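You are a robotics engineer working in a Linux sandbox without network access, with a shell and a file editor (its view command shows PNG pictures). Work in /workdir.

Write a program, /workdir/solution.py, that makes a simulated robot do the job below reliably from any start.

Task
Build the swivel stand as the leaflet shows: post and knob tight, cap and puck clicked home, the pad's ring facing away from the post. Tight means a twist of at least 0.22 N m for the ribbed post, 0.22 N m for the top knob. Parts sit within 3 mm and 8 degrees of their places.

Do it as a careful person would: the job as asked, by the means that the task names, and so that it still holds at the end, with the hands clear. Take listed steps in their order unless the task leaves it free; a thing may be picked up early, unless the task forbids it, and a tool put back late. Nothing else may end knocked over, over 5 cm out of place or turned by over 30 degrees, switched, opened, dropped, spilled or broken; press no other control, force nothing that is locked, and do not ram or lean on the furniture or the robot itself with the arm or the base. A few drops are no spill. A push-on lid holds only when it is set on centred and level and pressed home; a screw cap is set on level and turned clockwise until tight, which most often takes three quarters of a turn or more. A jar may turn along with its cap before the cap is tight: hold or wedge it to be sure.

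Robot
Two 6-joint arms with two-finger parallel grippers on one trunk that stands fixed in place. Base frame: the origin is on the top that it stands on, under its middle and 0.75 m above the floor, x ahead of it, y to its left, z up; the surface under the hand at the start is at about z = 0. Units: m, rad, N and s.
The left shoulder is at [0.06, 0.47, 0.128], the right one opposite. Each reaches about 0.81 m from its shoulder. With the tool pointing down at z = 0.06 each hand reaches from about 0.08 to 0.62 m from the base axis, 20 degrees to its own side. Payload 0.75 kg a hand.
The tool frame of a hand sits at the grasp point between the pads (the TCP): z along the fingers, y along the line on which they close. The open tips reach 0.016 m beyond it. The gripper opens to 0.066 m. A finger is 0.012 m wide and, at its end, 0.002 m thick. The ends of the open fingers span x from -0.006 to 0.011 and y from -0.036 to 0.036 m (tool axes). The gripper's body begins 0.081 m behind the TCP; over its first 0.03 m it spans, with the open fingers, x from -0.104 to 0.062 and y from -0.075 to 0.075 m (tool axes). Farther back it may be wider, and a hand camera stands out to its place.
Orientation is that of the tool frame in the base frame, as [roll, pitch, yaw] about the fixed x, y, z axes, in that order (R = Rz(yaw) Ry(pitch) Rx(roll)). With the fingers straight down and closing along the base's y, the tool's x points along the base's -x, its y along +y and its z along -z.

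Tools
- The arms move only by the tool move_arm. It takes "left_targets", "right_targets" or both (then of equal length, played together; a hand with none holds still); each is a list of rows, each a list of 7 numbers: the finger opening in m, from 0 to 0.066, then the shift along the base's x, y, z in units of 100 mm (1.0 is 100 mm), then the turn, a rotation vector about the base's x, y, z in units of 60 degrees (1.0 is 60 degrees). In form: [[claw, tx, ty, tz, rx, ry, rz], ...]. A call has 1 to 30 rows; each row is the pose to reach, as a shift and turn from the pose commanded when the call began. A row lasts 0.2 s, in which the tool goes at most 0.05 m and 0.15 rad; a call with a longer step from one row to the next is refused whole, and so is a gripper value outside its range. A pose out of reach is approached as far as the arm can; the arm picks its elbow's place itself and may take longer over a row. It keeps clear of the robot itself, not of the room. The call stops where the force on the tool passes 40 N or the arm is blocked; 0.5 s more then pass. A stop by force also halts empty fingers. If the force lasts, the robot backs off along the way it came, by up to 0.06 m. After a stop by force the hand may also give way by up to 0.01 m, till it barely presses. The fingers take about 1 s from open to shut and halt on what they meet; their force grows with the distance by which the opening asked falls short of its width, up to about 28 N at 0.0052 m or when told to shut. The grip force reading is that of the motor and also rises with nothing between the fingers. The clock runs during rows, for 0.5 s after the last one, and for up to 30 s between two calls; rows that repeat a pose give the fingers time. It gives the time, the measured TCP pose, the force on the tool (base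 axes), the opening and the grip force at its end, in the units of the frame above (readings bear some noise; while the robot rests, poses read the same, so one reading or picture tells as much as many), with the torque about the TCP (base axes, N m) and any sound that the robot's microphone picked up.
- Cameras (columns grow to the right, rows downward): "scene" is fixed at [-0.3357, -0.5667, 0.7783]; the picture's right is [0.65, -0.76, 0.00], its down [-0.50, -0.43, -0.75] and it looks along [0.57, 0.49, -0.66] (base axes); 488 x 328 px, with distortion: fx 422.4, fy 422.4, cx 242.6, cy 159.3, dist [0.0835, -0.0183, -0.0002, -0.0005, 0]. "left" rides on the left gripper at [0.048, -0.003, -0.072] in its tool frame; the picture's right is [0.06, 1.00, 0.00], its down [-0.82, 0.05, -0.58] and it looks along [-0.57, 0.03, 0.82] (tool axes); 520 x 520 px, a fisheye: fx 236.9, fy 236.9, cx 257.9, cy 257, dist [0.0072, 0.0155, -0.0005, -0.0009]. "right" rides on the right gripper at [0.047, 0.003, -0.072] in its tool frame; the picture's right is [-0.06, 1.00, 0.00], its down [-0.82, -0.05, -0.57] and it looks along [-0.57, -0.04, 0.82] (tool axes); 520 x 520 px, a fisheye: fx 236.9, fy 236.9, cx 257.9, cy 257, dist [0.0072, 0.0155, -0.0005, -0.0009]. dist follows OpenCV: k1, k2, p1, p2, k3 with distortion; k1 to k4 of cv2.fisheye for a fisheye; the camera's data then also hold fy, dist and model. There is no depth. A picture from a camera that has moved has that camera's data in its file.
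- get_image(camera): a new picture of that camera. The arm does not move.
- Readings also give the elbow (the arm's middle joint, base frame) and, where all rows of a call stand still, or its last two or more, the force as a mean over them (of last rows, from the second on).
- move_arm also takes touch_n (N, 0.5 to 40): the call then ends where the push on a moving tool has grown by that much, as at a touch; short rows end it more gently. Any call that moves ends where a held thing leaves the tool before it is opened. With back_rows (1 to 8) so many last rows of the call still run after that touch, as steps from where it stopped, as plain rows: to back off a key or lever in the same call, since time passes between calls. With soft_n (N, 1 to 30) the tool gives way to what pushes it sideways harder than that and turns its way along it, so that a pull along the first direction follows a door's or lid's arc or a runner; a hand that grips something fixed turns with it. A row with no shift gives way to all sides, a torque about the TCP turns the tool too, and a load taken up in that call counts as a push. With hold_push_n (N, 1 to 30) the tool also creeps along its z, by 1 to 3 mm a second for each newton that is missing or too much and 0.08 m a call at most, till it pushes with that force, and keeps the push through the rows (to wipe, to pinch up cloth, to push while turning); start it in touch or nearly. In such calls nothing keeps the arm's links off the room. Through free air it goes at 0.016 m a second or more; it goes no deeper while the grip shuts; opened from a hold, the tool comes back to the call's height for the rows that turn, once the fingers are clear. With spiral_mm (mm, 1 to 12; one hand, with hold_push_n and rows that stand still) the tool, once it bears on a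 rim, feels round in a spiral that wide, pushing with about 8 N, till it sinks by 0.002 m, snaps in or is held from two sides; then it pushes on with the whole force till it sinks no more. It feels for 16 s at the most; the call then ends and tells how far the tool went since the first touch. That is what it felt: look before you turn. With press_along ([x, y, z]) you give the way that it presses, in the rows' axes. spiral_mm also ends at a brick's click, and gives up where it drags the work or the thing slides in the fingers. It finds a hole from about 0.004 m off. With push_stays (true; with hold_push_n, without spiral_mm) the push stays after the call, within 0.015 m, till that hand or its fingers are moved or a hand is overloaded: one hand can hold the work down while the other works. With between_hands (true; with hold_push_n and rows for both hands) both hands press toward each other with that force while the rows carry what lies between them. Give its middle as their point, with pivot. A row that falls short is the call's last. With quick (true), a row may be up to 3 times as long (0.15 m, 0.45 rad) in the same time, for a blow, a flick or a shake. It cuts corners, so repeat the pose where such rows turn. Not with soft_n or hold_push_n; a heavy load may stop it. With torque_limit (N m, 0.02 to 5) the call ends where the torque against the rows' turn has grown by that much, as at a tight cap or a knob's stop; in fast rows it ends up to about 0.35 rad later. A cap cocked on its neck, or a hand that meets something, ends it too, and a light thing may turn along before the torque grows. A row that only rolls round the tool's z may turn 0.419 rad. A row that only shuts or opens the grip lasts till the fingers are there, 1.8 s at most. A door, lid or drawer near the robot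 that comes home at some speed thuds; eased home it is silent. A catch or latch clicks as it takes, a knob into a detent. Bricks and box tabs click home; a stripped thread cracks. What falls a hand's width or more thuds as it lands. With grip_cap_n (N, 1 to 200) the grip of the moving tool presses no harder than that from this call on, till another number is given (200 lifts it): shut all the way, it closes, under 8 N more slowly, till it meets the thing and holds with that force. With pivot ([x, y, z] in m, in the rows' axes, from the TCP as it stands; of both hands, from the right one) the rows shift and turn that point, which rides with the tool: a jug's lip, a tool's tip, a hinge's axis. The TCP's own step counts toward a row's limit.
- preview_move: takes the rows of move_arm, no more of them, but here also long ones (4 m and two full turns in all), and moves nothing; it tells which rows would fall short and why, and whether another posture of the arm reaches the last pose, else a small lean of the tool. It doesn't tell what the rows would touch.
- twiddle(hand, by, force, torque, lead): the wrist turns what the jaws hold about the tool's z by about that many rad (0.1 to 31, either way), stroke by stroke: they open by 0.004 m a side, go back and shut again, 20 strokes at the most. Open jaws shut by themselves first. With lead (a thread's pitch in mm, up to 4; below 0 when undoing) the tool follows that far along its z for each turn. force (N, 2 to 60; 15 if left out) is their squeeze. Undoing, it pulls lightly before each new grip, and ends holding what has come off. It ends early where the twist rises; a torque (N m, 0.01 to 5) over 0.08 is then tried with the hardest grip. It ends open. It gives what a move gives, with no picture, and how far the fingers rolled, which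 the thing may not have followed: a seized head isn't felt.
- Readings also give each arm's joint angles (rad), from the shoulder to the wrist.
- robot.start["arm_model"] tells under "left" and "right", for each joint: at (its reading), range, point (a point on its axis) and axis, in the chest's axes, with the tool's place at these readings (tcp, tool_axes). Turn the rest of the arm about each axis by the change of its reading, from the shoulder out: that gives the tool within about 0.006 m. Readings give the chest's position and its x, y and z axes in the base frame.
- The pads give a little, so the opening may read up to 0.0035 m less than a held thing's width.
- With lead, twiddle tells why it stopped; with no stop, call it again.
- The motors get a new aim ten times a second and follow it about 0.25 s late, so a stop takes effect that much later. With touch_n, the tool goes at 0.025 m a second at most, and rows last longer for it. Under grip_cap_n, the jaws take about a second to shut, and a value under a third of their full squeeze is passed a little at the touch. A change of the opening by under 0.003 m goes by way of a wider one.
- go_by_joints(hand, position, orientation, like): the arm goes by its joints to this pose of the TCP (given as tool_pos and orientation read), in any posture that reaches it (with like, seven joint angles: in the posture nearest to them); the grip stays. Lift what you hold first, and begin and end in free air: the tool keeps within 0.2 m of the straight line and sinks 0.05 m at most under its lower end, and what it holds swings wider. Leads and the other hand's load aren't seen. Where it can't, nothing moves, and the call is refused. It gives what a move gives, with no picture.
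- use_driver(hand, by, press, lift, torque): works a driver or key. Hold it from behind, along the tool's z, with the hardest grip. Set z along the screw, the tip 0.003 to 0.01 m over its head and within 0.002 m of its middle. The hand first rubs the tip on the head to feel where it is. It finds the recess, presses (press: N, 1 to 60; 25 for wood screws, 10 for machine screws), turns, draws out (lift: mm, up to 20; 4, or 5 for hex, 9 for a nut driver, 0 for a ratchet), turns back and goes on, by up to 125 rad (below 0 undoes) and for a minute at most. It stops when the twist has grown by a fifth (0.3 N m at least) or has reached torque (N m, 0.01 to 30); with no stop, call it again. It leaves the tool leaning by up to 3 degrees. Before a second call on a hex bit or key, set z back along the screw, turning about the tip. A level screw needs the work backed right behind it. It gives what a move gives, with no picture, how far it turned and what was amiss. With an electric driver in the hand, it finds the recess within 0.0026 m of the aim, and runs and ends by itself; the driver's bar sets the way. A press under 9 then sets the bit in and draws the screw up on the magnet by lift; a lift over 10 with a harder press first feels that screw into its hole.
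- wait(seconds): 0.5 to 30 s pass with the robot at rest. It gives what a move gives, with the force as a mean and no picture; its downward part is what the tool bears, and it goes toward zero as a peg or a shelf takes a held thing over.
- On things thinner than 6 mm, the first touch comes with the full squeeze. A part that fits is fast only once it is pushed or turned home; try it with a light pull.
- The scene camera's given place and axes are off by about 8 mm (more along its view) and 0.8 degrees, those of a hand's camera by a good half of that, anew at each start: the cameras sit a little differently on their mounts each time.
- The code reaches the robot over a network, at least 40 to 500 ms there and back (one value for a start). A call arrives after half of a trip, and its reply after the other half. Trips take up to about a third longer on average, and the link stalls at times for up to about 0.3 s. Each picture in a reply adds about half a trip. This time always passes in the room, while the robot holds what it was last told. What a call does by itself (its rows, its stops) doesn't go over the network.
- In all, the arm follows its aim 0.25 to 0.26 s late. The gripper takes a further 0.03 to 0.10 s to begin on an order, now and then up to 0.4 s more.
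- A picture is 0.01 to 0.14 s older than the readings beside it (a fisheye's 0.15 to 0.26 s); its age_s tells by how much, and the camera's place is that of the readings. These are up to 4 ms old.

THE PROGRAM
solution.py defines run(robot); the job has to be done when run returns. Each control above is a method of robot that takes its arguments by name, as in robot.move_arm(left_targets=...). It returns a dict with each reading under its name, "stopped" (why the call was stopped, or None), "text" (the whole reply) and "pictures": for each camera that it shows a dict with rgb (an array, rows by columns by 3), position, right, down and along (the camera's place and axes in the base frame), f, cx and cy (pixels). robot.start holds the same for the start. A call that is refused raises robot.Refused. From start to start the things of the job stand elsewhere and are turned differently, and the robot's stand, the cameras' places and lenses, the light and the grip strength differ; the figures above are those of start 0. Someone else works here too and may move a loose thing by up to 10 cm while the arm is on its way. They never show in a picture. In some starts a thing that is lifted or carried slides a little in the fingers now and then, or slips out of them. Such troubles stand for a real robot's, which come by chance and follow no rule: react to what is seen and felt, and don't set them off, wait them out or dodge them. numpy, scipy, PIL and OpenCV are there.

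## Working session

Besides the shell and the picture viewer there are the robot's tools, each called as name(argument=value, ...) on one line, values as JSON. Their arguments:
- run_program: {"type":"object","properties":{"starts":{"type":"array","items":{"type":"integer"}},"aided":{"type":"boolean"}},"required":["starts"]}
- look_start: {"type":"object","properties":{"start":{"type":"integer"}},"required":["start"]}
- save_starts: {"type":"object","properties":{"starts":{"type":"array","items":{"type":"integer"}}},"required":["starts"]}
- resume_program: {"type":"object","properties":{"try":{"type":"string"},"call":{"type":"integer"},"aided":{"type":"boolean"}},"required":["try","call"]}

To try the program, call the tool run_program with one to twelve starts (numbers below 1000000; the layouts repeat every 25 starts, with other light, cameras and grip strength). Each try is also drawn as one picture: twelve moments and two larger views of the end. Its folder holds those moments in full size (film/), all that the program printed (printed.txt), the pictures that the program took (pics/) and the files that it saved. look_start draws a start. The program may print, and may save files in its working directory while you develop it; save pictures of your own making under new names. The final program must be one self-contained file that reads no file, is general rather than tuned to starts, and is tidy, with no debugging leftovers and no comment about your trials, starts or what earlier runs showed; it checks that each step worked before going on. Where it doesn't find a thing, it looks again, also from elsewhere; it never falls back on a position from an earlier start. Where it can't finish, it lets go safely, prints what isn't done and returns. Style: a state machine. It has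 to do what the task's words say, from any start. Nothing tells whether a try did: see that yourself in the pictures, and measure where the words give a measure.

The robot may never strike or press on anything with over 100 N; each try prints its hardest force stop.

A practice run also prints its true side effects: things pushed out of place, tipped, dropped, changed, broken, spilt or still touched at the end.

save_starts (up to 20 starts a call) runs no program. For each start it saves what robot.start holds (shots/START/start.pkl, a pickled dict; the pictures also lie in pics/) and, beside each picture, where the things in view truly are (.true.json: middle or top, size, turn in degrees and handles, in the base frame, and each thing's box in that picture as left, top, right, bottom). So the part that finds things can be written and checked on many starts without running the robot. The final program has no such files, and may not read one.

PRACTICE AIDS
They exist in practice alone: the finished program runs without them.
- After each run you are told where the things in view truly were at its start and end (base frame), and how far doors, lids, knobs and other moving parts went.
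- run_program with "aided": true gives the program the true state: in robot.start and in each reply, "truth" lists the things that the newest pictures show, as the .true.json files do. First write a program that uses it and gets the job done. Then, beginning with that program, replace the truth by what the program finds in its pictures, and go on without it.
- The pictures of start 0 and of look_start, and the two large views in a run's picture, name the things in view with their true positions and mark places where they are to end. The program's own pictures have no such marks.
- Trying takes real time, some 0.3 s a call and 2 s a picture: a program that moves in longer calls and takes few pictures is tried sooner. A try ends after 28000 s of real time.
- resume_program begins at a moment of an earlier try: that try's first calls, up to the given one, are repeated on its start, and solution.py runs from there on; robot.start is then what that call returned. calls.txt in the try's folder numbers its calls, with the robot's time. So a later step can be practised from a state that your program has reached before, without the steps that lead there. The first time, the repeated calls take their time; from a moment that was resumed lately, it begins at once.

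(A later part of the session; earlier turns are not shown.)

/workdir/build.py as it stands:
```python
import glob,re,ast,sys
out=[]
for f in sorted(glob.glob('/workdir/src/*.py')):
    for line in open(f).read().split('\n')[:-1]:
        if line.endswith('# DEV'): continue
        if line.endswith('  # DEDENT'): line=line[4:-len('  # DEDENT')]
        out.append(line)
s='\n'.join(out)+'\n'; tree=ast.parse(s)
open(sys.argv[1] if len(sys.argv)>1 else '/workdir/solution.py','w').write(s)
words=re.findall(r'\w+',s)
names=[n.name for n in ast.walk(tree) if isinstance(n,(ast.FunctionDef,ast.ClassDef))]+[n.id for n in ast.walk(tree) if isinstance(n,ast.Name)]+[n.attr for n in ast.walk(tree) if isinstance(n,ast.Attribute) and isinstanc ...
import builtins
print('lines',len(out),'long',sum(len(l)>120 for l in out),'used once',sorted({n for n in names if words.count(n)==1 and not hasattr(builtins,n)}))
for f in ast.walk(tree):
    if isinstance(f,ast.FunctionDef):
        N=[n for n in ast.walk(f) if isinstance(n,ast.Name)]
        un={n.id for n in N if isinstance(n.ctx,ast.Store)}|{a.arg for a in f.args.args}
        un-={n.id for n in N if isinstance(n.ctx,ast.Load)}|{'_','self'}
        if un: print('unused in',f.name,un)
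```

```bash
cd /workdir; cat src/i_job.py
```

```text
# ---------------------------------------------------------------- the state machine

SMALL = ("slug",) * 4 + ("trim", "glide", "glide", "puck", "cap", "knob")
# Things are sought in these rounds, the large ones first.
KIT = (SCENERY, ("plate", "cover", "collar", "link"), SMALL + ("post", "cradle", "socket"))
SITES = [p for p in itertools.product(np.arange(0.18, 0.27, 0.01), np.arange(-0.06, 0.02, 0.01), [0])
         if norm(p[:2] - SHOULDER["right"][:2]) < 0.495 and norm(p[:2] - SHOULDER["left"][:2]) < 0.53]
KEEP_OUT = {"slug": 0.086, "cover": 0.08, "trim": 0.09, "post": 0.11, "link": 0.13, "socket": 0.13}
MOST_TRIES = 14


def upright_at(places):
    return [pose(place, rz(a * DEG)) for place in places for a in ANY_TURN]


class Job(Fitter):
    """Each state is a method that does its work and gives the next state."""

    def __init__(self, robot):
        super().__init__(robot)
        self.site, self.move, self.overview = None, None, []

    @property
    def step(self):
        return next((step for step in self.steps if not step.done), None)

    def loose(self):
        return [body for body in self.others(self.part("plate")) if body.kind in GRIPS]

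    def blockers(self, site):
        gaps = {body: norm(apply(body.T, surface_points(body.solids))[:, :2] - site[:2]).min() for body in self.loose()}
        return [body for body, gap in gaps.items() if gap < KEEP_OUT.get(body.kind, 0.105)]

    def free_places(self, body, arms, lying):
        """Poses for the body on one free spot after another, the roomiest and nearest first. They are upright
        unless it had toppled where it was lying."""
        others = self.others(body) + [Body("site", [disc(110, 0, 20, DARK)], pose(self.site))]
        outline, start = surface_points(body.solids), body.T[:3, 3]
        rest = lying[:3, :3] if has_toppled(lying) else np.eye(3)
        turned = [on_table(body.solids, rz(a * DEG) @ rest) for a in ANY_TURN]
        enough = norm(apply(turned[0], outline)[:, :2]).max() + 0.04

        def merit(spot):
            room, head_room = clearance(spot[None], others, enough), clearance(spot[None] + 0.11 * UP, others, 0.15)
            return 12 * room + 4 * head_room - norm(spot - start)

        spots, offered = [SHOULDER[arm.hand] * [1, 1, 0] + reach * rz(SIDE[arm.hand] * bearing)[:, 0] for arm in arms
                          for reach in np.arange(0.26, 0.48, 0.03) for bearing in np.arange(0, 1.4, 0.08)], [start]
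        for spot in sorted(spots, key=merit, reverse=True):
            if len(offered) <= 8 and norm(np.array(offered) - spot).min() > 0.06:
                offered.append(spot)
                yield [shifted(T, spot) for T in turned if clearance(apply(T, outline) + spot, others) > 0.015]

    def plan_aside(self, body):
        """A move of the body to a free spot, or else of a neighbour that may be in the way."""
        gaps = {other: norm(other.T[:2, 3] - body.T[:2, 3]) for other in self.loose() if other.kind != "pad"}
        crowd = [other for other in sorted(gaps, key=gaps.get) if gaps[other] < 0.11]
        moves = (self.plan_move(other, places) for other in crowd if self.plan_move(other, [other.T])
                 for places in self.free_places(other, self.arms, other.T))
        return next(filter(None, moves), None)

    def plan_righting(self, body):
        """A move that tips a toppled part up, or else one that lays it so that the next move can."""
        spots, angle = list(self.free_places(body, self.arms, body.T)), min(tilt_of(body.T), 2 * max(LEANS) * DEG)
        direct = ([tipped(body.solids, T, angle) for T in places] for places in spots)
        handy = ([T for T in places if self.plan_move(replace(body, local=T), [tipped(body.solids, T, angle)])]
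                 for places in spots)
        return next(filter(None, (self.plan_move(body, goals) for goals in itertools.chain(direct, handy))), None)

    def reopen_popped(self):
        """If fewer parts are clicked home than should be, the likeliest one is to be pressed again."""
        home = [step for step in reversed(self.steps) if step.fixing == "clicks" and step.done]
        suspect = min(home, key=lambda step: step.silent_presses, default=None)
        if home and self.sounds.count("snap") - self.sounds.count("pop") < len(home) and suspect.silent_presses < 2:
            suspect.done = False

    def seek_on_stand(self, body, photos):
        """The best match for a dropped part on the stand's base."""
        world, plate = self.world, self.part("plate")
        if plate.missed or not body.dropped:
            return NO_MATCH
        search = Search(world.without(world.missed() + [body]), photos)
        heights = PERCH_HEIGHTS["cover" if self.part("cover").parent else "plate"]
        return max((search.find_perched(body, plate.T[:3, 3] + height * UP) for height in heights), key=score_of)

    # ---- states

    def survey(self):
        world, photos = self.world, self.overview
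        self.park(self.arms[1])
        for arm in self.arms:
            for view in VIEWS:
                self.travel(arm, hand_pose(arm.hand, *view))
                photos.append(self.photograph(arm))
            self.park(arm)
        world.calibrate(photos)
        for kind in sum(KIT, ()):
            world.lose(Body(kind, SHAPES[kind], pose()))
        self.stow_pad(Body("pad", SHAPES["pad"], pose()))
        for rounds, least in (([SMALL + ("plate", "cover")], 0.45), (KIT, 0.6)):
            for body in world.bodies:
                body.missed = not body.parent
            for kinds in rounds:
                self.locate([body for body in world.bodies if body.kind in kinds], photos, least)
            for photo in photos:
                world.absorb([photo])
        return self.plan

    def tell_ring(self):
        holder = self.part("holder")
        if not ring_is_in_front(self.part("pad"), self.overview):
            self.world.put(holder, None, holder.T @ pose(R=rz(np.pi)), spread(2, 2))
        return self.tell_puck

    def tell_puck(self):
        """The puck is shaped much like a slug, but it is white from every side, and steel only where it mirrors
        a lamp. Discs that leave a doubt are looked at from the side."""
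        world = self.world
        discs = [body for body in world.bodies if body.kind in ("slug", "puck")]
        whiteness = {body: dimmest(body, world.bodies, self.overview) for body in discs}
        for arm, body in itertools.product(self.arms, sorted(discs, key=whiteness.get)):
            if min(whiteness[body], sorted(whiteness.values())[-2]) > 0.68:
                whiteness[body] = min(whiteness[body], dimmest(body, world.bodies, self.side_photos(arm, body)))
        note("   whiteness", [(body.kind, round(float(w), 2)) for body, w in whiteness.items()])  # DEV
        puck, whitest = self.part("puck"), max(discs, key=whiteness.get)
        for body, T in ((puck, whitest.T), (whitest, puck.T)):
            world.put(body, None, T, spread(2, 2))
        self.overview = []
        return self.plan

    def search(self):
        """Look from one place after another, the nearest first, until the missed thing is found. If it shows
        plainly from none of them, it may have fallen over or onto the stand; the best hunch will then do."""
        world, body, photos = self.world, self.world.missed()[0], self.clues
        views = [(arm, hand_pose(arm.hand, *view)) for arm in self.arms for view in VIEWS]
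        for arm, view in sorted(views, key=lambda v: norm(apply(v[1], (-0.08, 0, 0.2)) - body.T[:3, 3])):
            if body.missed and clearance(apply(view, hand_points(OPEN)), world.bodies) > 0.03:
                self.park(self.mate(arm))
                self.travel(arm, view, OPEN)
                self.look(arm)
                photos = photos + self.clues[-1:]
        if body.missed:
            body.dropped |= body.kind in TOPPLED and not self.overview
            body.hunch, self.clues = max(body.hunch, self.seek_on_stand(body, photos), key=score_of), photos
        if body.hunch is not NO_MATCH:
            world.put(body, None, body.hunch[1], spread(4, 4))
        if body.missed:
            print(f"The {body.kind} can't be found.")
        return self.finish if body.missed else self.plan

    def inspect(self):
        """Look at a dropped part from the side as well, to be sure how it lies."""
        body, photos = self.world.dropped()[0], self.clues
        across = 3 * cross(body.T[:3, 2], UP)
        for arm in self.arms:
            self.park(self.mate(arm))
            photos = photos + self.side_photos(arm, body, across)
        search, place = Search(self.others(body), photos), place_of(body.solids, body.T)
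        matches = [search.fit_lean(body, search.best_fit(body, place, yaw_of(body.T)))]
        if norm(place - self.part("plate").T[:3, 3]) < 0.11:
            matches.append(self.seek_on_stand(body, photos))
        note("   matches", [m[0] for m in matches])  # DEV
        body.local = T = max((match for match in matches if match is not NO_MATCH), key=score_of)[1]
        if body.kind in HOLE_WIDTHS and not hole_is_below(body, photos):
            T = tipped(body.solids, T, np.pi)
        self.world.put(body, None, T, spread(3, 4))
        note("   inspected", body.kind, tilt_of(T) / DEG, T[:3, 2], place_of(body.solids, T) * 1e3, true_of(body.kind, T[:3, 3]))  # DEV
        body.dropped = False
        return self.plan

    def plan(self):
        checkpoint(self, "plan")  # DEV
        self.reopen_popped()
        plate, step = self.part("plate"), self.step
        if self.world.missed():
            return self.search
        if self.world.dropped():
            return self.inspect
        if self.overview:
            return self.tell_ring
        if step is None or max(step.setbacks, step.moves) > MOST_TRIES:
            return self.finish
        if self.site is None:
            self.site = min(map(np.array, SITES), key=lambda p: len(self.blockers(p)) + norm(p - (0.21, -0.01, 0)))
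        if norm(plate.T[:3, 3] - self.site) > 0.022:
            body = (self.blockers(self.site) + [plate])[0]
            self.move = self.plan_move(plate, self.stand_goals(self.site)) if body is plate else None
        else:
            goals, spares = self.goals(step), [body for body in self.loose() if body.kind == step.kind]
            body = step.body = step.body or min(spares, key=lambda spare: norm((spare.T - goals[0])[:3, 3]))
            self.move = self.plan_righting(body) if has_toppled(body.T) else self.plan_move(body, goals, step)
        self.move, step.moves = self.move or self.plan_aside(body), step.moves + 1
        if self.move:
            return self.take
        if not body.parent:
            self.world.lose(body)
        raise Setback(f"the {body.kind} can't be gripped where it seems to be")

    def take(self):
        move, step = self.move, self.move.step
        self.grasp(move)
        move.sounds_before = len(self.sounds)
        if step and step.fixing != "rests" and step.sits(above=step.entries[0] - 1.5):
            move.seat, move.eyes = step.nearest_seat(move.body.local), (move.arm,)
            return self.tighten if step.fixing == "screws" else self.click
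        self.lift(move)
        return self.fit if step else self.put_down

    def put_down(self):
        self.park(self.mate(self.move.arm))
        self.set_down(self.move.arm, self.move.body, self.move.goals)
        note("   set down", truth_offset(self.move.body))  # DEV
        return self.plan

    def put_back(self):
        """Return the held part to where it lay, or to a free spot, so that it can be gripped anew."""
        move = self.move
        if move.body.kind == "pad":
            move.step = replace(PAD_IN_HOLDER, body=move.body)
            return self.fit
        free = clearance(apply(move.origin, surface_points(move.body.solids)), self.others(move.body)) > 0.01
        places = next(self.free_places(move.body, [move.arm], move.origin))
        move.step, move.goals = None, [move.origin] + places if free else places
        return self.put_down

    def fit(self):
        checkpoint(self, "fit")  # DEV
        move = self.move
        if move.step in self.steps and (move.tries > 2 or self.part("plate").missed or not move.held_well()):
            return self.put_back
        self.bring(move)
        self.insert(move)
        return {"rests": self.let_go, "screws": self.tighten, "clicks": self.click}[move.step.fixing]

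    def tighten(self):
        self.screw(self.move)
        return self.let_go

    def click(self):
        move = self.move
        for force in (12, 19, 26):
            if not self.has_clicked(move):
                move.arm.press(force)
                note("   press", force, move.arm.T[2, 3] * 1e3, move.arm.reply[move.arm.hand + "_force"])  # DEV
        if not self.has_clicked(move):
            if self.held(move.arm):
                raise Setback(f"the {move.body.kind} does not click")
            move.step.silent_presses += 1
        return self.let_go

    def let_go(self):
        move, carrier = self.move, self.part(self.move.step.carrier)
        if move.body.kind == "socket":
            move.seat = pose(move.seat[:3, 3])  # It is the same either way round, and the pad's turn counts from it.
        if move.slipped:
            self.world.put(move.body, carrier, move.seat, spread(1, 4, 2, 3))
        else:
            move.arm.press(5 if move.step.fixing == "clicks" else 0)
            self.release(move.arm, move.body, carrier, move.seat)
        return self.check

    def check(self):
        """Look whether the part sits. One that has slipped may well be elsewhere, so it has to show plainly."""
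        move = self.move
        body, step, least = move.body, move.step, 0.55 if move.slipped else 0.2
        stuck = [move.seat @ pose(height * MM * UP, ry(sag * DEG))
                 for height in np.arange(0, step.entries[-1] + 3, 4) for sag in {0, step.sag}]
        seen = self.look(*move.eyes, guesses={body: (stuck + strayed(body)[0], spread(1, 4, 2, 3))},
                         doubted=body if move.slipped else None)
        note("   seen", seen[body], twist_between(move.seat, body.local) * 1e3, true_of(body.kind, body.T[:3, 3]))  # DEV
        if seen[body] < least and seen[self.part("plate")] > 0.2:
            self.world.lose(body)
        if seen[body] < least or not step.sits():
            raise Setback(f"the {step.name} does not sit right")
        step.done = step.fixing == "rests" or not move.slipped
        return self.plan

    def recover(self):
        """Get the hands clear and look; then go on with the part that is still held, if any."""
        move, step = self.move, self.step or self.steps[-1]
        step.setbacks += 1
        if step.setbacks > MOST_TRIES + 3:
            return self.finish
        over_seat = move and move.step and move.eyes and self.held(move.arm) and norm(self.offset(move)[:2]) < 8 * MM
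        for arm in self.arms:
            self.get_clear(arm)
        if not self.world.bodies:
            return self.survey
        if over_seat and not self.held(move.arm):
            move.slipped = True
            return self.let_go
        self.look(*self.arms)
        if not move or not self.held(move.arm):
            return self.plan
        move.tries += 1
        return self.fit if move.step else self.put_back if move.tries > 2 else self.put_down

    def finish(self):
        """Set down whatever is still held, and take the hands away."""
        for arm in self.arms:
            load = self.held(arm)
            if load:
                arm.sink(load.T[2, 3] + 5 * MM)
                self.release(arm, load, None, load.T)
        for arm in self.arms:
            self.park(arm)

    def work(self, state):
        while state:
            try:
                state = state()
            except (Setback, ValueError, self.arms[0].robot.Refused) as trouble:
                note("SETBACK", trouble)  # DEV
                if False:  # DEV
                    print(f"Setback: {trouble}.")  # DEDENT
                state = None if state == self.finish else self.recover


def run(robot):
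    job = Job(robot)
    job.work(job.survey)
    undone = [step.name for step in job.steps if not step.done]
    print(f"Not done: {', '.join(undone)}." if undone else "The stand is built.")
```

```bash
cd /workdir; cat src/h_task.py
```

```text
# ---------------------------------------------------------------- handling parts

PARK = (0.33, 0.47, 0.24, 0)
VIEWS = ((0.20, 0.10, 0.21, -80), (0.31, 0.04, 0.2, -50), (0.42, 0.13, 0.21, 0, 8), (0.45, 0.28, 0.21, -60),
         (0.47, 0.42, 0.21, 10, 8), (0.30, 0.42, 0.21, 60), (0.33, 0.22, 0.22, 0), (0.19, 0.19, 0.2, -50, -8))
HOVER, CRUISE, DAB, SHALLOW = 15 * MM, 0.1, 4 * MM, 5 * MM
TIGHT, LONGEST_THREAD = 0.33, 50
PLAY = {"collar": spread(0.4, 2.5, 0.5, 0.7), "cradle": spread(0.4, 0, 0.5, 1.2),
        "link": spread(0.4, 2, 0.5, 1.5), "socket": spread(0.4, 2, 0.5, 1.5)}
HAND_SOLIDS = [box((98, 80), 0, -160, -76, DARK, at=(-32, 0)), box((30, 45), 0, -76, -20, DARK),
               box((50, 50), 0, -250, -160, DARK)]
ROLLING_HAND = [disc(136, -160, -76, DARK)]


@dataclass
class Move:
    """A part, the arm that takes it with the tool's pose on it, where it lay and where it may end."""
    body: Body
    arm: Arm
    grip: Grip
    tool: np.ndarray
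    origin: np.ndarray
    goals: list
    step: Step = None
    seat: np.ndarray = None
    eyes: tuple = ()
    tries: int = 0
    sounds_before: int = 0
    slipped: bool = False

    def held_well(self):
        """Whether the part still lies in the fingers as it should for being fitted."""
        error = twist_between(inverse(self.tool), self.body.local)
        if self.step.fixing == "screws":
            return norm(error[3:5]) < 3.5 * DEG and norm(error[:2]) < 3 * MM
        leeway = min(2.5 + 0.4 * self.step.setbacks, 3.7) * MM
        fingers_too_low = self.step.entries[0] * MM < SHALLOW and error[2] < -leeway
        return norm(error[3:5]) < 13 * DEG and not fingers_too_low


def collar_headings(place):
    """The collar's turns at which the right arm reaches the parts that go onto it."""
    away = place - SHOULDER["right"]
    return np.arctan2(away[1], away[0]) - np.array([90, 75]) * DEG


def top_of(body):
    return apply(body.T, body.corners)[:, 2].max()


class Fitter:
    """What the two hands can do with the parts."""

    def __init__(self, robot):
        self.steps, self.sounds, self.clues = leaflet_steps(), [], []
        self.arms = [Arm(robot, hand, self.sounds) for hand in HANDS]
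        self.world = World(self.arms)

    def part(self, kind):
        return next((body for body in self.world.bodies if body.kind == kind), None)

    def held(self, arm):
        return next((body for body in self.world.bodies if body.parent is arm), None)

    def others(self, body):
        return self.world.without([body])

    def mate(self, arm):
        return self.arms[arm is self.arms[0]]

    def grips(self, body):
        if has_toppled(body.T):
            return [toppled_grip(body)]
        carried = [other.kind for other in self.world.group(body) if other is not body]
        return next(([grip] for kind, grip in STAND_GRIPS.items() if kind in carried), GRIPS[body.kind])

    def locate(self, bodies, photos, least, per_metre=0.0):
        """Seek the bodies in the photos. A match counts less the farther it lies from the last known place;
        one that falls short is kept as a hunch."""
        world, known = self.world, self.world.without(self.world.missed())
        for k, (score, T) in Search(known, photos).find([world.lumped(body) for body in bodies]).items():
            body, score = bodies[k], score - per_metre * norm((T - bodies[k].T)[:2, 3])
            if score > least:
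                world.put(body, None, T, spread(4, 4))
            elif score > score_of(body.hunch):
                body.hunch = score, T

    def photograph(self, arm):
        photo, mate = arm.photograph(), self.mate(arm)
        for points in [HAND_BODY] + [finger_points(FINGER_BODY, mate.width, side) for side in (1, -1)]:
            photo.blank_out(apply(mate.T, points))
        return photo

    def look(self, *arms, **hints):
        """Take a photo with each arm, and seek in them whatever is missed; gives each body's agreement."""
        world, photos = self.world, [self.photograph(arm) for arm in arms]
        seen = world.absorb(photos, **hints)
        missed = world.missed()
        self.clues = self.clues[-2:] + photos if missed else []
        if missed:
            self.locate(missed, self.clues, 0.65, 0.25)
        return seen if missed == world.missed() else world.absorb(photos, **hints)

    def jog_stand(self):
        """Allow for what a touch may have done to the stand."""
        self.world.loosen(self.part("plate"), spread(0.5, 0.5))
        for step in self.steps:
            if step.done:
                play = PLAY.get(step.kind, spread(0.4, 0, 0.5, 0.4))
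                self.world.rattle(step.body, step.nearest_seat(step.body.local), play)

    def stow_pad(self, pad):
        """Take the pad to be in its holder; that is looked at before it is gripped."""
        holder = self.part("holder")
        self.world.put(pad, holder, PAD_IN_HOLDER.nearest_seat(inverse(holder.T) @ pad.T), spread(1, 1, 0.3, 1.5))

    def has_clicked(self, move):
        return self.sounds[move.sounds_before:][-1:] == ["snap"]

    def route(self, arm, goal, opening):
        load, points, floor = self.held(arm), hand_points(max(arm.width, opening or 0)), CRUISE
        if load:
            points = np.vstack([points, apply(load.local, surface_points(self.world.lumped(load).solids))])
            floor = max([top_of(self.world.lumped(body)) + PASSING for body in self.world.missed()], default=0)
        return find_route(arm, goal, points, self.others(load) + [Body("hand", HAND_SOLIDS, self.mate(arm).T)], floor)

    def travel(self, arm, goal, opening=None):
        if not arm.anchored:
            arm.anchor()
        path = self.route(arm, goal, opening)
        if path is None:
            raise Setback(f"the {arm.hand} arm finds no free way")
        arm.opening, arm.hover = arm.opening if opening is None else opening, 0.0
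        arm.follow(path, pace=0.6 if self.held(arm) else 1.0)
        arm.hover = goal[2, 3]

    def watch(self, arm, place, across, hands):
        """Take the arm's camera to where it sees the place from the side; tells whether it got there."""
        view = viewpoint(arm, place, across, hands, self.others(self.held(self.mate(arm))))
        if view is None or not self.route(arm, view, OPEN):
            return False
        self.travel(arm, view, OPEN)
        note("   watch", (apply(view, arm.mount[:3, 3]) - place) * 1e3, arm.q)  # DEV
        return True

    def side_photos(self, arm, body, across=(0, 0, 0)):
        """A photo of the body from the side, or none if the arm can't get there."""
        if not self.watch(arm, body.T[:3, 3], across, [Body("hand", HAND_SOLIDS, self.mate(arm).T)]):
            return []
        self.look(arm)
        photo = self.photograph(arm)
        self.park(arm)
        return [photo]

    def withdraw(self, arm):
        """Rise straight to the height at which the hand arrived."""
        arm.go(shifted(arm.T, max(arm.hover - arm.T[2, 3], HOVER) * UP), pace=0.5)

    def get_clear(self, arm):
        """After a setback: note a lost part, open the fingers unless they hold one, and rise."""
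        load = self.held(arm)
        arm.press(0)
        if load and arm.width < 0.75 * arm.load_width:
            (self.stow_pad if load.kind == "pad" else self.world.lose)(load)
        if not arm.opening and not self.held(arm):
            arm.open_to(arm.width + 12 * MM)
        if arm.T[2, 3] < (arm.hover or 0.19) - 8 * MM:
            self.withdraw(arm)

    def park(self, arm):
        """Take the hand out of the way; the other one goes first if it bars the way."""
        home, mate = hand_pose(arm.hand, *PARK), self.mate(arm)
        if norm(arm.T[:3, 3] - home[:3, 3]) > 0.04:
            if not self.route(arm, home, None):
                self.travel(mate, hand_pose(mate.hand, *PARK))
            self.travel(arm, home)

    def goals(self, step):
        seat = self.part(step.carrier).T @ pose(np.array(step.seat) * MM)
        turns = collar_headings(seat[:3, 3]) - yaw_of(seat) if step.kind == "collar" else np.array(step.turns) * DEG
        return [seat @ pose(R=rz(a)) for a in turns]

    def rise(self, step):
        """How far above its seat a part arrives: clear of its carrier, and of the knob beside it."""
        carrier, knob = self.part(step.carrier), self.part("knob")
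        tops = [top_of(body) for body in (carrier, knob) if body is carrier or body.parent and body is not step.body]
        return max(max(tops) - apply(carrier.T, np.array(step.seat) * MM)[2], step.entries[0] * MM) + HOVER

    def rise_over(self, body, grip):
        """How far above its grip the empty hand arrives: clear of the part, its load and its carrier."""
        rise = max(map(top_of, [body] + self.world.group(body))) - apply(body.T, np.array(grip.tips) * MM)[2]
        return max(rise, top_of(body.parent) - body.T[2, 3] if body.parent else 0) + HOVER

    def stand_goals(self, site):
        plate, collar = self.part("plate"), self.part("collar")
        if not collar.rests_on(plate):
            return upright_at([site])
        return [pose(site, rz(a + yaw_of(plate.T) - yaw_of(collar.T))) for a in collar_headings(site)]

    def plan_move(self, body, goals, step=None):
        """The best arm and grip for taking the body to one of the goals, or None."""
        screw, rise = bool(step) and step.fixing == "screws", self.rise(step) if step else HOVER
        obstacles, best, least = self.others(body), None, np.inf
        carried = [other for other in self.world.group(body) if other.kind not in (body.kind, "post", "knob")]
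        for lean, grip, arm in itertools.product((0,) if screw else LEANS, self.grips(body), self.arms):
            if abs(lean) > grip.most_lean or step and not grip.fits or least < 0.06 * abs(lean) + 0.3:
                continue
            wide, narrow, known = hand_points(grip.opening), hand_points((grip.width + 8) * MM), {}
            descent = max(0.04, self.rise_over(body, grip))
            for heading in grip.headings:
                tool = grip.tool(heading, lean, screw)
                cost = pose_cost(arm, body.T @ tool, descent, wide, obstacles + carried) + 0.06 * abs(lean)
                for goal in goals if cost < least else ():
                    key = ((goal @ tool).round(3) + 0.0).tobytes()
                    if key not in known:
                        known[key] = pose_cost(arm, shifted(goal @ tool, 3 * MM * UP), rise, narrow, obstacles)
                    if cost + known[key] < least:
                        best, least = Move(body, arm, grip, tool, body.T, goals, step), cost + known[key]
        return best

    def grasp(self, move):
        arm, body, grip, tool = move.arm, move.body, move.grip, move.tool
        self.park(self.mate(arm))
        rise = self.rise_over(body, grip)
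        self.travel(arm, shifted(body.T @ tool, rise * UP), grip.opening)
        self.world.loosen(body, spread(2, 2))
        seen = self.look(arm)[body] > SEEN
        if not seen and not body.parent:
            self.world.lose(body)
        moved = twist_between(move.origin, body.T)
        if not seen or norm(moved[:3]) > 0.012 or norm(moved[3:]) > 25 * DEG:
            raise Setback(f"the {body.kind} is not where it was")
        arm.settle(shifted(body.T @ tool, rise * UP), PINCH, 5 * MM, 10 * MM)
        arm.approach(body.T @ tool, PINCH, 8 * MM)
        arm.line_up(body.T @ tool, PINCH, 1.2 * MM)
        arm.swing_to(PINCH, apply(body.T @ tool, PINCH)[2])
        arm.open_to(0)
        note("pick", body.kind, arm.hand, "lean", 180 - tilt_of(arm.T) / DEG, "width", arm.width, "off", twist_between(inverse(tool), inverse(arm.T) @ body.T) * 1e3)  # DEV
        if arm.width < 0.5 * grip.width * MM and not body.parent:
            self.world.lose(body)
        if abs(arm.width - grip.width * MM) > 4.5 * MM:
            raise Setback(f"the fingers missed the {body.kind}")

    def lift(self, move):
        arm, body = move.arm, move.body
        local, wanted, tips = inverse(arm.T) @ body.T, inverse(move.tool), np.array(move.grip.tips) * MM
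        between_pads = shifted(wanted, (apply(local, tips) - apply(wanted, tips)) * [1, 0, 1])
        self.world.put(body, arm, between_pads, spread(1, 2, 0.7, 1.5))
        arm.load_width = arm.width
        self.withdraw(arm)
        seen = self.look(arm)
        note("   in hand", seen.get(body), twist_between(wanted, body.local) * 1e3)  # DEV
        if seen[body] < 0.25:
            raise Setback(f"the {body.kind} is not seen in the fingers")

    def best_goal(self, arm, body, goals, rise):
        points, obstacles = hand_points(arm.width + 8 * MM), self.others(body)
        tools = [shifted(goal @ inverse(body.local), 5 * MM * UP) for goal in goals]
        costs = [pose_cost(arm, tool, rise - 5 * MM, points, obstacles, 0) for tool in tools]
        if not np.isfinite(min(costs)):
            raise Setback(f"the {body.kind} can't be brought to its place as it is held")
        return goals[np.argmin(costs)]

    def release(self, arm, body, parent, local):
        arm.open_to(arm.width + 12 * MM)
        self.world.put(body, parent, local, spread(0.7, 2, 1, 1) if parent else spread(2, 3))
        arm.hover = arm.T[2, 3] + top_of(self.world.lumped(body)) + HOVER - apply(arm.T, FINGER_BODY)[:, 2].min()
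        self.jog_stand()
        self.withdraw(arm)

    def set_down(self, arm, body, goals):
        goal = self.best_goal(arm, body, goals, HOVER)
        self.travel(arm, shifted(goal @ inverse(body.local), 0.02 * UP))
        self.world.loosen(body, 2 * SLIP)
        self.look(arm)
        arm.go(shifted(goal @ inverse(body.local), -2.5 * MM * UP), pace=0.25, free=False)
        arm.press(0)
        self.release(arm, body, None, shifted(goal, (body.T - goal)[:3, 3] * [1, 1, 0]))
        if is_tilted(goal):
            self.world.lose(body)  # It goes on to tip or roll.
        self.look(arm)

    def tool_at(self, move, height):
        """The tool's pose when the held part is that far above its seat."""
        return shifted(self.part(move.step.carrier).T @ move.seat @ inverse(move.body.local), height * UP)

    def offset(self, move):
        return (move.body.T - self.part(move.step.carrier).T @ move.seat)[:3, 3]

    def bring(self, move):
        """Take the part above its seat, and the other hand to where it can watch from the side."""
        arm, step, mate = move.arm, move.step, self.mate(move.arm)
        rise = self.rise(step)
        goal = self.best_goal(arm, move.body, self.goals(step), rise)
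        move.seat = inverse(self.part(step.carrier).T) @ goal
        hands = [Body("hand", HAND_SOLIDS, self.tool_at(move, height)) for height in (0, rise)]
        if step.fixing == "screws":
            hands.append(Body("hand", ROLLING_HAND, hands[0].T))
        if clearance(apply(mate.T, HAND_BODY), hands) < 0.025:
            self.park(mate)
        self.travel(arm, self.tool_at(move, rise))
        move.eyes, place = (arm,), goal[:3, 3] + step.entries[-1] * MM * UP
        # A hand's own camera tells least along the tool's x; past the pad it sees nothing of the seat.
        for across in (3 * hands[0].T[:3, :2] if step.kind == "pad" else hands[0].T[:3, :1]).T:
            slip = 2.5 if len(move.eyes) == 1 else 0
            if self.watch(mate, place, across, hands):
                move.eyes = (arm, mate)
            self.observe(move, slip, doubted=move.body)

    def observe(self, move, slip, doubted=None):
        """Look at the held part and its carrier, and make sure that it can still go on."""
        body, carrier, plate = move.body, self.part(move.step.carrier), self.part("plate")
        self.jog_stand()
        self.world.loosen(body, slip * SLIP)
        seen = self.look(*move.eyes, doubted=doubted)
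        note("      look", seen[body], seen[carrier], self.offset(move) * 1e3, truth_offset(body, carrier))  # DEV
        if carrier.rests_on(plate) and seen[plate] < 0.52:  # Up to half of its edges may find a match by chance.
            self.world.lose(plate)
            raise Setback("the stand is not where it was")
        if seen[carrier] < 0.2 or norm(self.offset(move)[:2]) > 0.015:
            raise Setback(f"the {carrier.kind} is not where it was")
        if seen[body] < 0.2 or not move.held_well():
            raise Setback(f"the {body.kind} has shifted in the fingers")
        self.best_goal(move.arm, body, [carrier.T @ move.seat], max(self.offset(move)[2], HOVER))

    @staticmethod
    def coax(arm):
        """Push and wriggle, so that a bevel that rests on a rim slides in."""
        arm.press(11)
        for twist in (0.1, -0.2, 0.1):
            arm.roll_to(arm.roll + twist)
        arm.press(4)

    def find_entry(self, move, entry, within):
        """Dab the part down, round about where its way in should be, until it sinks below that height."""
        arm, body = move.arm, move.body
        arm.approach(self.tool_at(move, entry), body.local[:3, 3], min(7 * MM, self.offset(move)[2] - entry))
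        arm.line_up(self.tool_at(move, entry), body.local[:3, 3], 3 * within)
        self.observe(move, 0.5)
        for attempt in range(10):
            foot, aside = body.local[:3, 3], 0.45 * MM * np.sqrt(max(0, attempt - 1)) * rz(2.4 * attempt)[:, 0]
            aim = shifted(self.tool_at(move, entry), aside)
            arm.line_up(aim, foot, within)
            arm.swing_down(foot, apply(aim, foot)[2] + 1.5 * MM)
            before = self.offset(move)  # DEV
            arm.swing_on(foot, apply(aim, foot)[2] - DAB)
            note("   peck", before * 1e3, self.offset(move) * 1e3, "entry", entry * 1e3, "F", arm.reply[arm.hand + "_force"])  # DEV
            if entry < SHALLOW and self.offset(move)[2] > entry - DAB / 2 and norm(self.offset(move)[:2]) < 1.5 * MM:
                self.coax(arm)
                note("   coax", self.offset(move) * 1e3)  # DEV
            self.observe(move, 0.7, doubted=body if attempt else None)
            if self.offset(move)[2] < entry - DAB / 2 or self.has_clicked(move):
                return
        raise Setback(f"the {move.step.name} does not go on")

    def insert(self, move):
        arm, body, step = move.arm, move.body, move.step
        arm.settle(self.tool_at(move, self.offset(move)[2]), body.local[:3, 3], 4 * MM, 10 * MM)
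        for entry in step.entries:
            self.find_entry(move, entry * MM, (0.4 if entry == step.entries[-1] or step.frail else 1.2) * MM)
        if step.frail:
            arm.swing_on(body.local[:3, 3], body.T[2, 3] - self.offset(move)[2] + 2.5 * MM)
            self.observe(move, 1)
        elif step.entries[-1] * MM > SHALLOW:
            arm.go(self.tool_at(move, -3 * MM), pace=0.2, free=False)
        note("   down", self.offset(move) * 1e3, "F", arm.reply[arm.hand + "_force"])  # DEV
        if step.fixing == "rests" and self.offset(move)[2] > max(6, step.entries[-1] / 2) * MM:
            raise Setback(f"the {step.name} sticks on its way down")

    def free_rolls(self, arm, body):
        """The least and the most that the wrist can roll to where it is."""
        def is_free(roll):
            return clearance(apply(arm.T @ pose(R=rz(roll - arm.roll)), HAND_BODY), self.others(body)) > 0.01

        ends = []
        for way in (-1, 1):
            angle = arm.roll
            while way * angle < 2.6 and is_free(angle + way * 0.1):
                angle += way * 0.1
            ends.append(angle)
        return ends

    def stroke(self, arm, last, running):
        """Roll clockwise under a light push; gives the twist beyond the running ones if it grew to tight, else None.
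        For the last twist a harder push keeps the stand from turning along."""
        arm.press(9)
        while arm.roll < last - 0.01:
            free, torque = np.median(running), arm.roll_to(min(arm.roll + 0.375, last))
            note("      roll", arm.roll, torque, arm.T[:3, 3] * 1e3, arm.reply[arm.hand + "_force"], true_of("plate", 0)[2], true_of("collar", 0)[2])  # DEV
            running.append(min(torque, 0.15))
            if torque > free + 0.15:
                arm.press(21)
                torques = [torque]
                while len(torques) < 12 and arm.roll < last + 0.2 and torques[-1] > free + 0.1:
                    torques.append(arm.roll_to(arm.roll + 0.05))
                    twist = np.mean(torques[-3:]) - free
                    if len(torques) > 3 and twist > TIGHT:
                        note("      twist", torques, true_of("plate", 0)[2], arm.reply[arm.hand + "_force"])  # DEV
                        return twist
                note("      twist", torques, true_of("plate", 0)[2], arm.reply[arm.hand + "_force"])  # DEV
        return None

    def screw(self, move):
        """Turn the part down its thread, stroke by stroke, until it is tight."""
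        arm, body, carrier = move.arm, move.body, self.part(move.step.carrier)
        world, plate, running = self.world, self.part("plate"), [0.1]
        first, last = self.free_rolls(arm, body)
        above = arm.T[2, 3] - body.T[2, 3]
        for _ in range(int(LONGEST_THREAD / max(last - first, 1)) + 2):
            height = arm.T[2, 3] - above - (carrier.T @ move.seat)[2, 3]
            world.put(body, carrier, shifted(move.seat, height * UP), spread(0.3, 0, 1))
            before, twist = arm.T, self.stroke(arm, last, running)
            arm.press(0)
            moved = (arm.T - before)[:3, 3]
            plate.local, body.local = shifted(plate.local, moved * [1, 1, 0]), shifted(body.local, moved * UP)
            world.loosen(plate, spread(2, 3))
            note("   stroke", height * 1e3, moved * 1e3, true_of(body.kind, 0))  # DEV
            if twist:
                print(f"The {body.kind} is tight, with a twist of {twist:.2f} N m.")
                return
            arm.open_to(arm.width + 12 * MM)
            arm.roll_to(first)
            if not self.look(*move.eyes)[plate] > SEEN:
                raise Setback("the stand has moved")
            upright = rz(yaw_of(arm.T[:3, :3] @ DOWN)) @ DOWN
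            arm.settle(pose(body.T[:3, 3] + above * UP, upright), np.zeros(3), 0.8 * MM, 1.5 * MM)
            arm.open_to(0)
        raise Setback(f"the {body.kind} does not come tight")
```

```bash
cd /workdir; export OPENBLAS_NUM_THREADS=1; python build.py; python tmp/lint.py solution.py | head -6; grep -n "DEV\|note(\|checkpoint\|truth\|true_of\|open(" solution.py | head; cp solution.py tmp/final_042.py; cp -r src tmp/src_042; python -c "import solution"; tail -22 solution.py
```

```text
lines 2359 long 0 used once ['RED_SIDE', 'WHITE_SIDE', 'run']
unused def run
unused name WHITE_SIDE 175
unused name RED_SIDE 175
undefined set()
--- comments
176 # Colours relative to that of the table top.
656:    """One arm: its readings, the errors between them and the truth, and the play that friction causes."""
670:    # ---- from readings to the truth
        for arm in self.arms:
            load = self.held(arm)
            if load:
                arm.sink(load.T[2, 3] + 5 * MM)
                self.release(arm, load, None, load.T)
        for arm in self.arms:
            self.park(arm)

    def work(self, state):
        while state:
            try:
                state = state()
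            except (Setback, ValueError, self.arms[0].robot.Refused) as trouble:
                print(f"Setback: {trouble}.")
                state = None if state == self.finish else self.recover


def run(robot):
    job = Job(robot)
    job.work(job.survey)
    undone = [step.name for step in job.steps if not step.done]
    print(f"Not done: {', '.join(undone)}." if undone else "The stand is built.")
```

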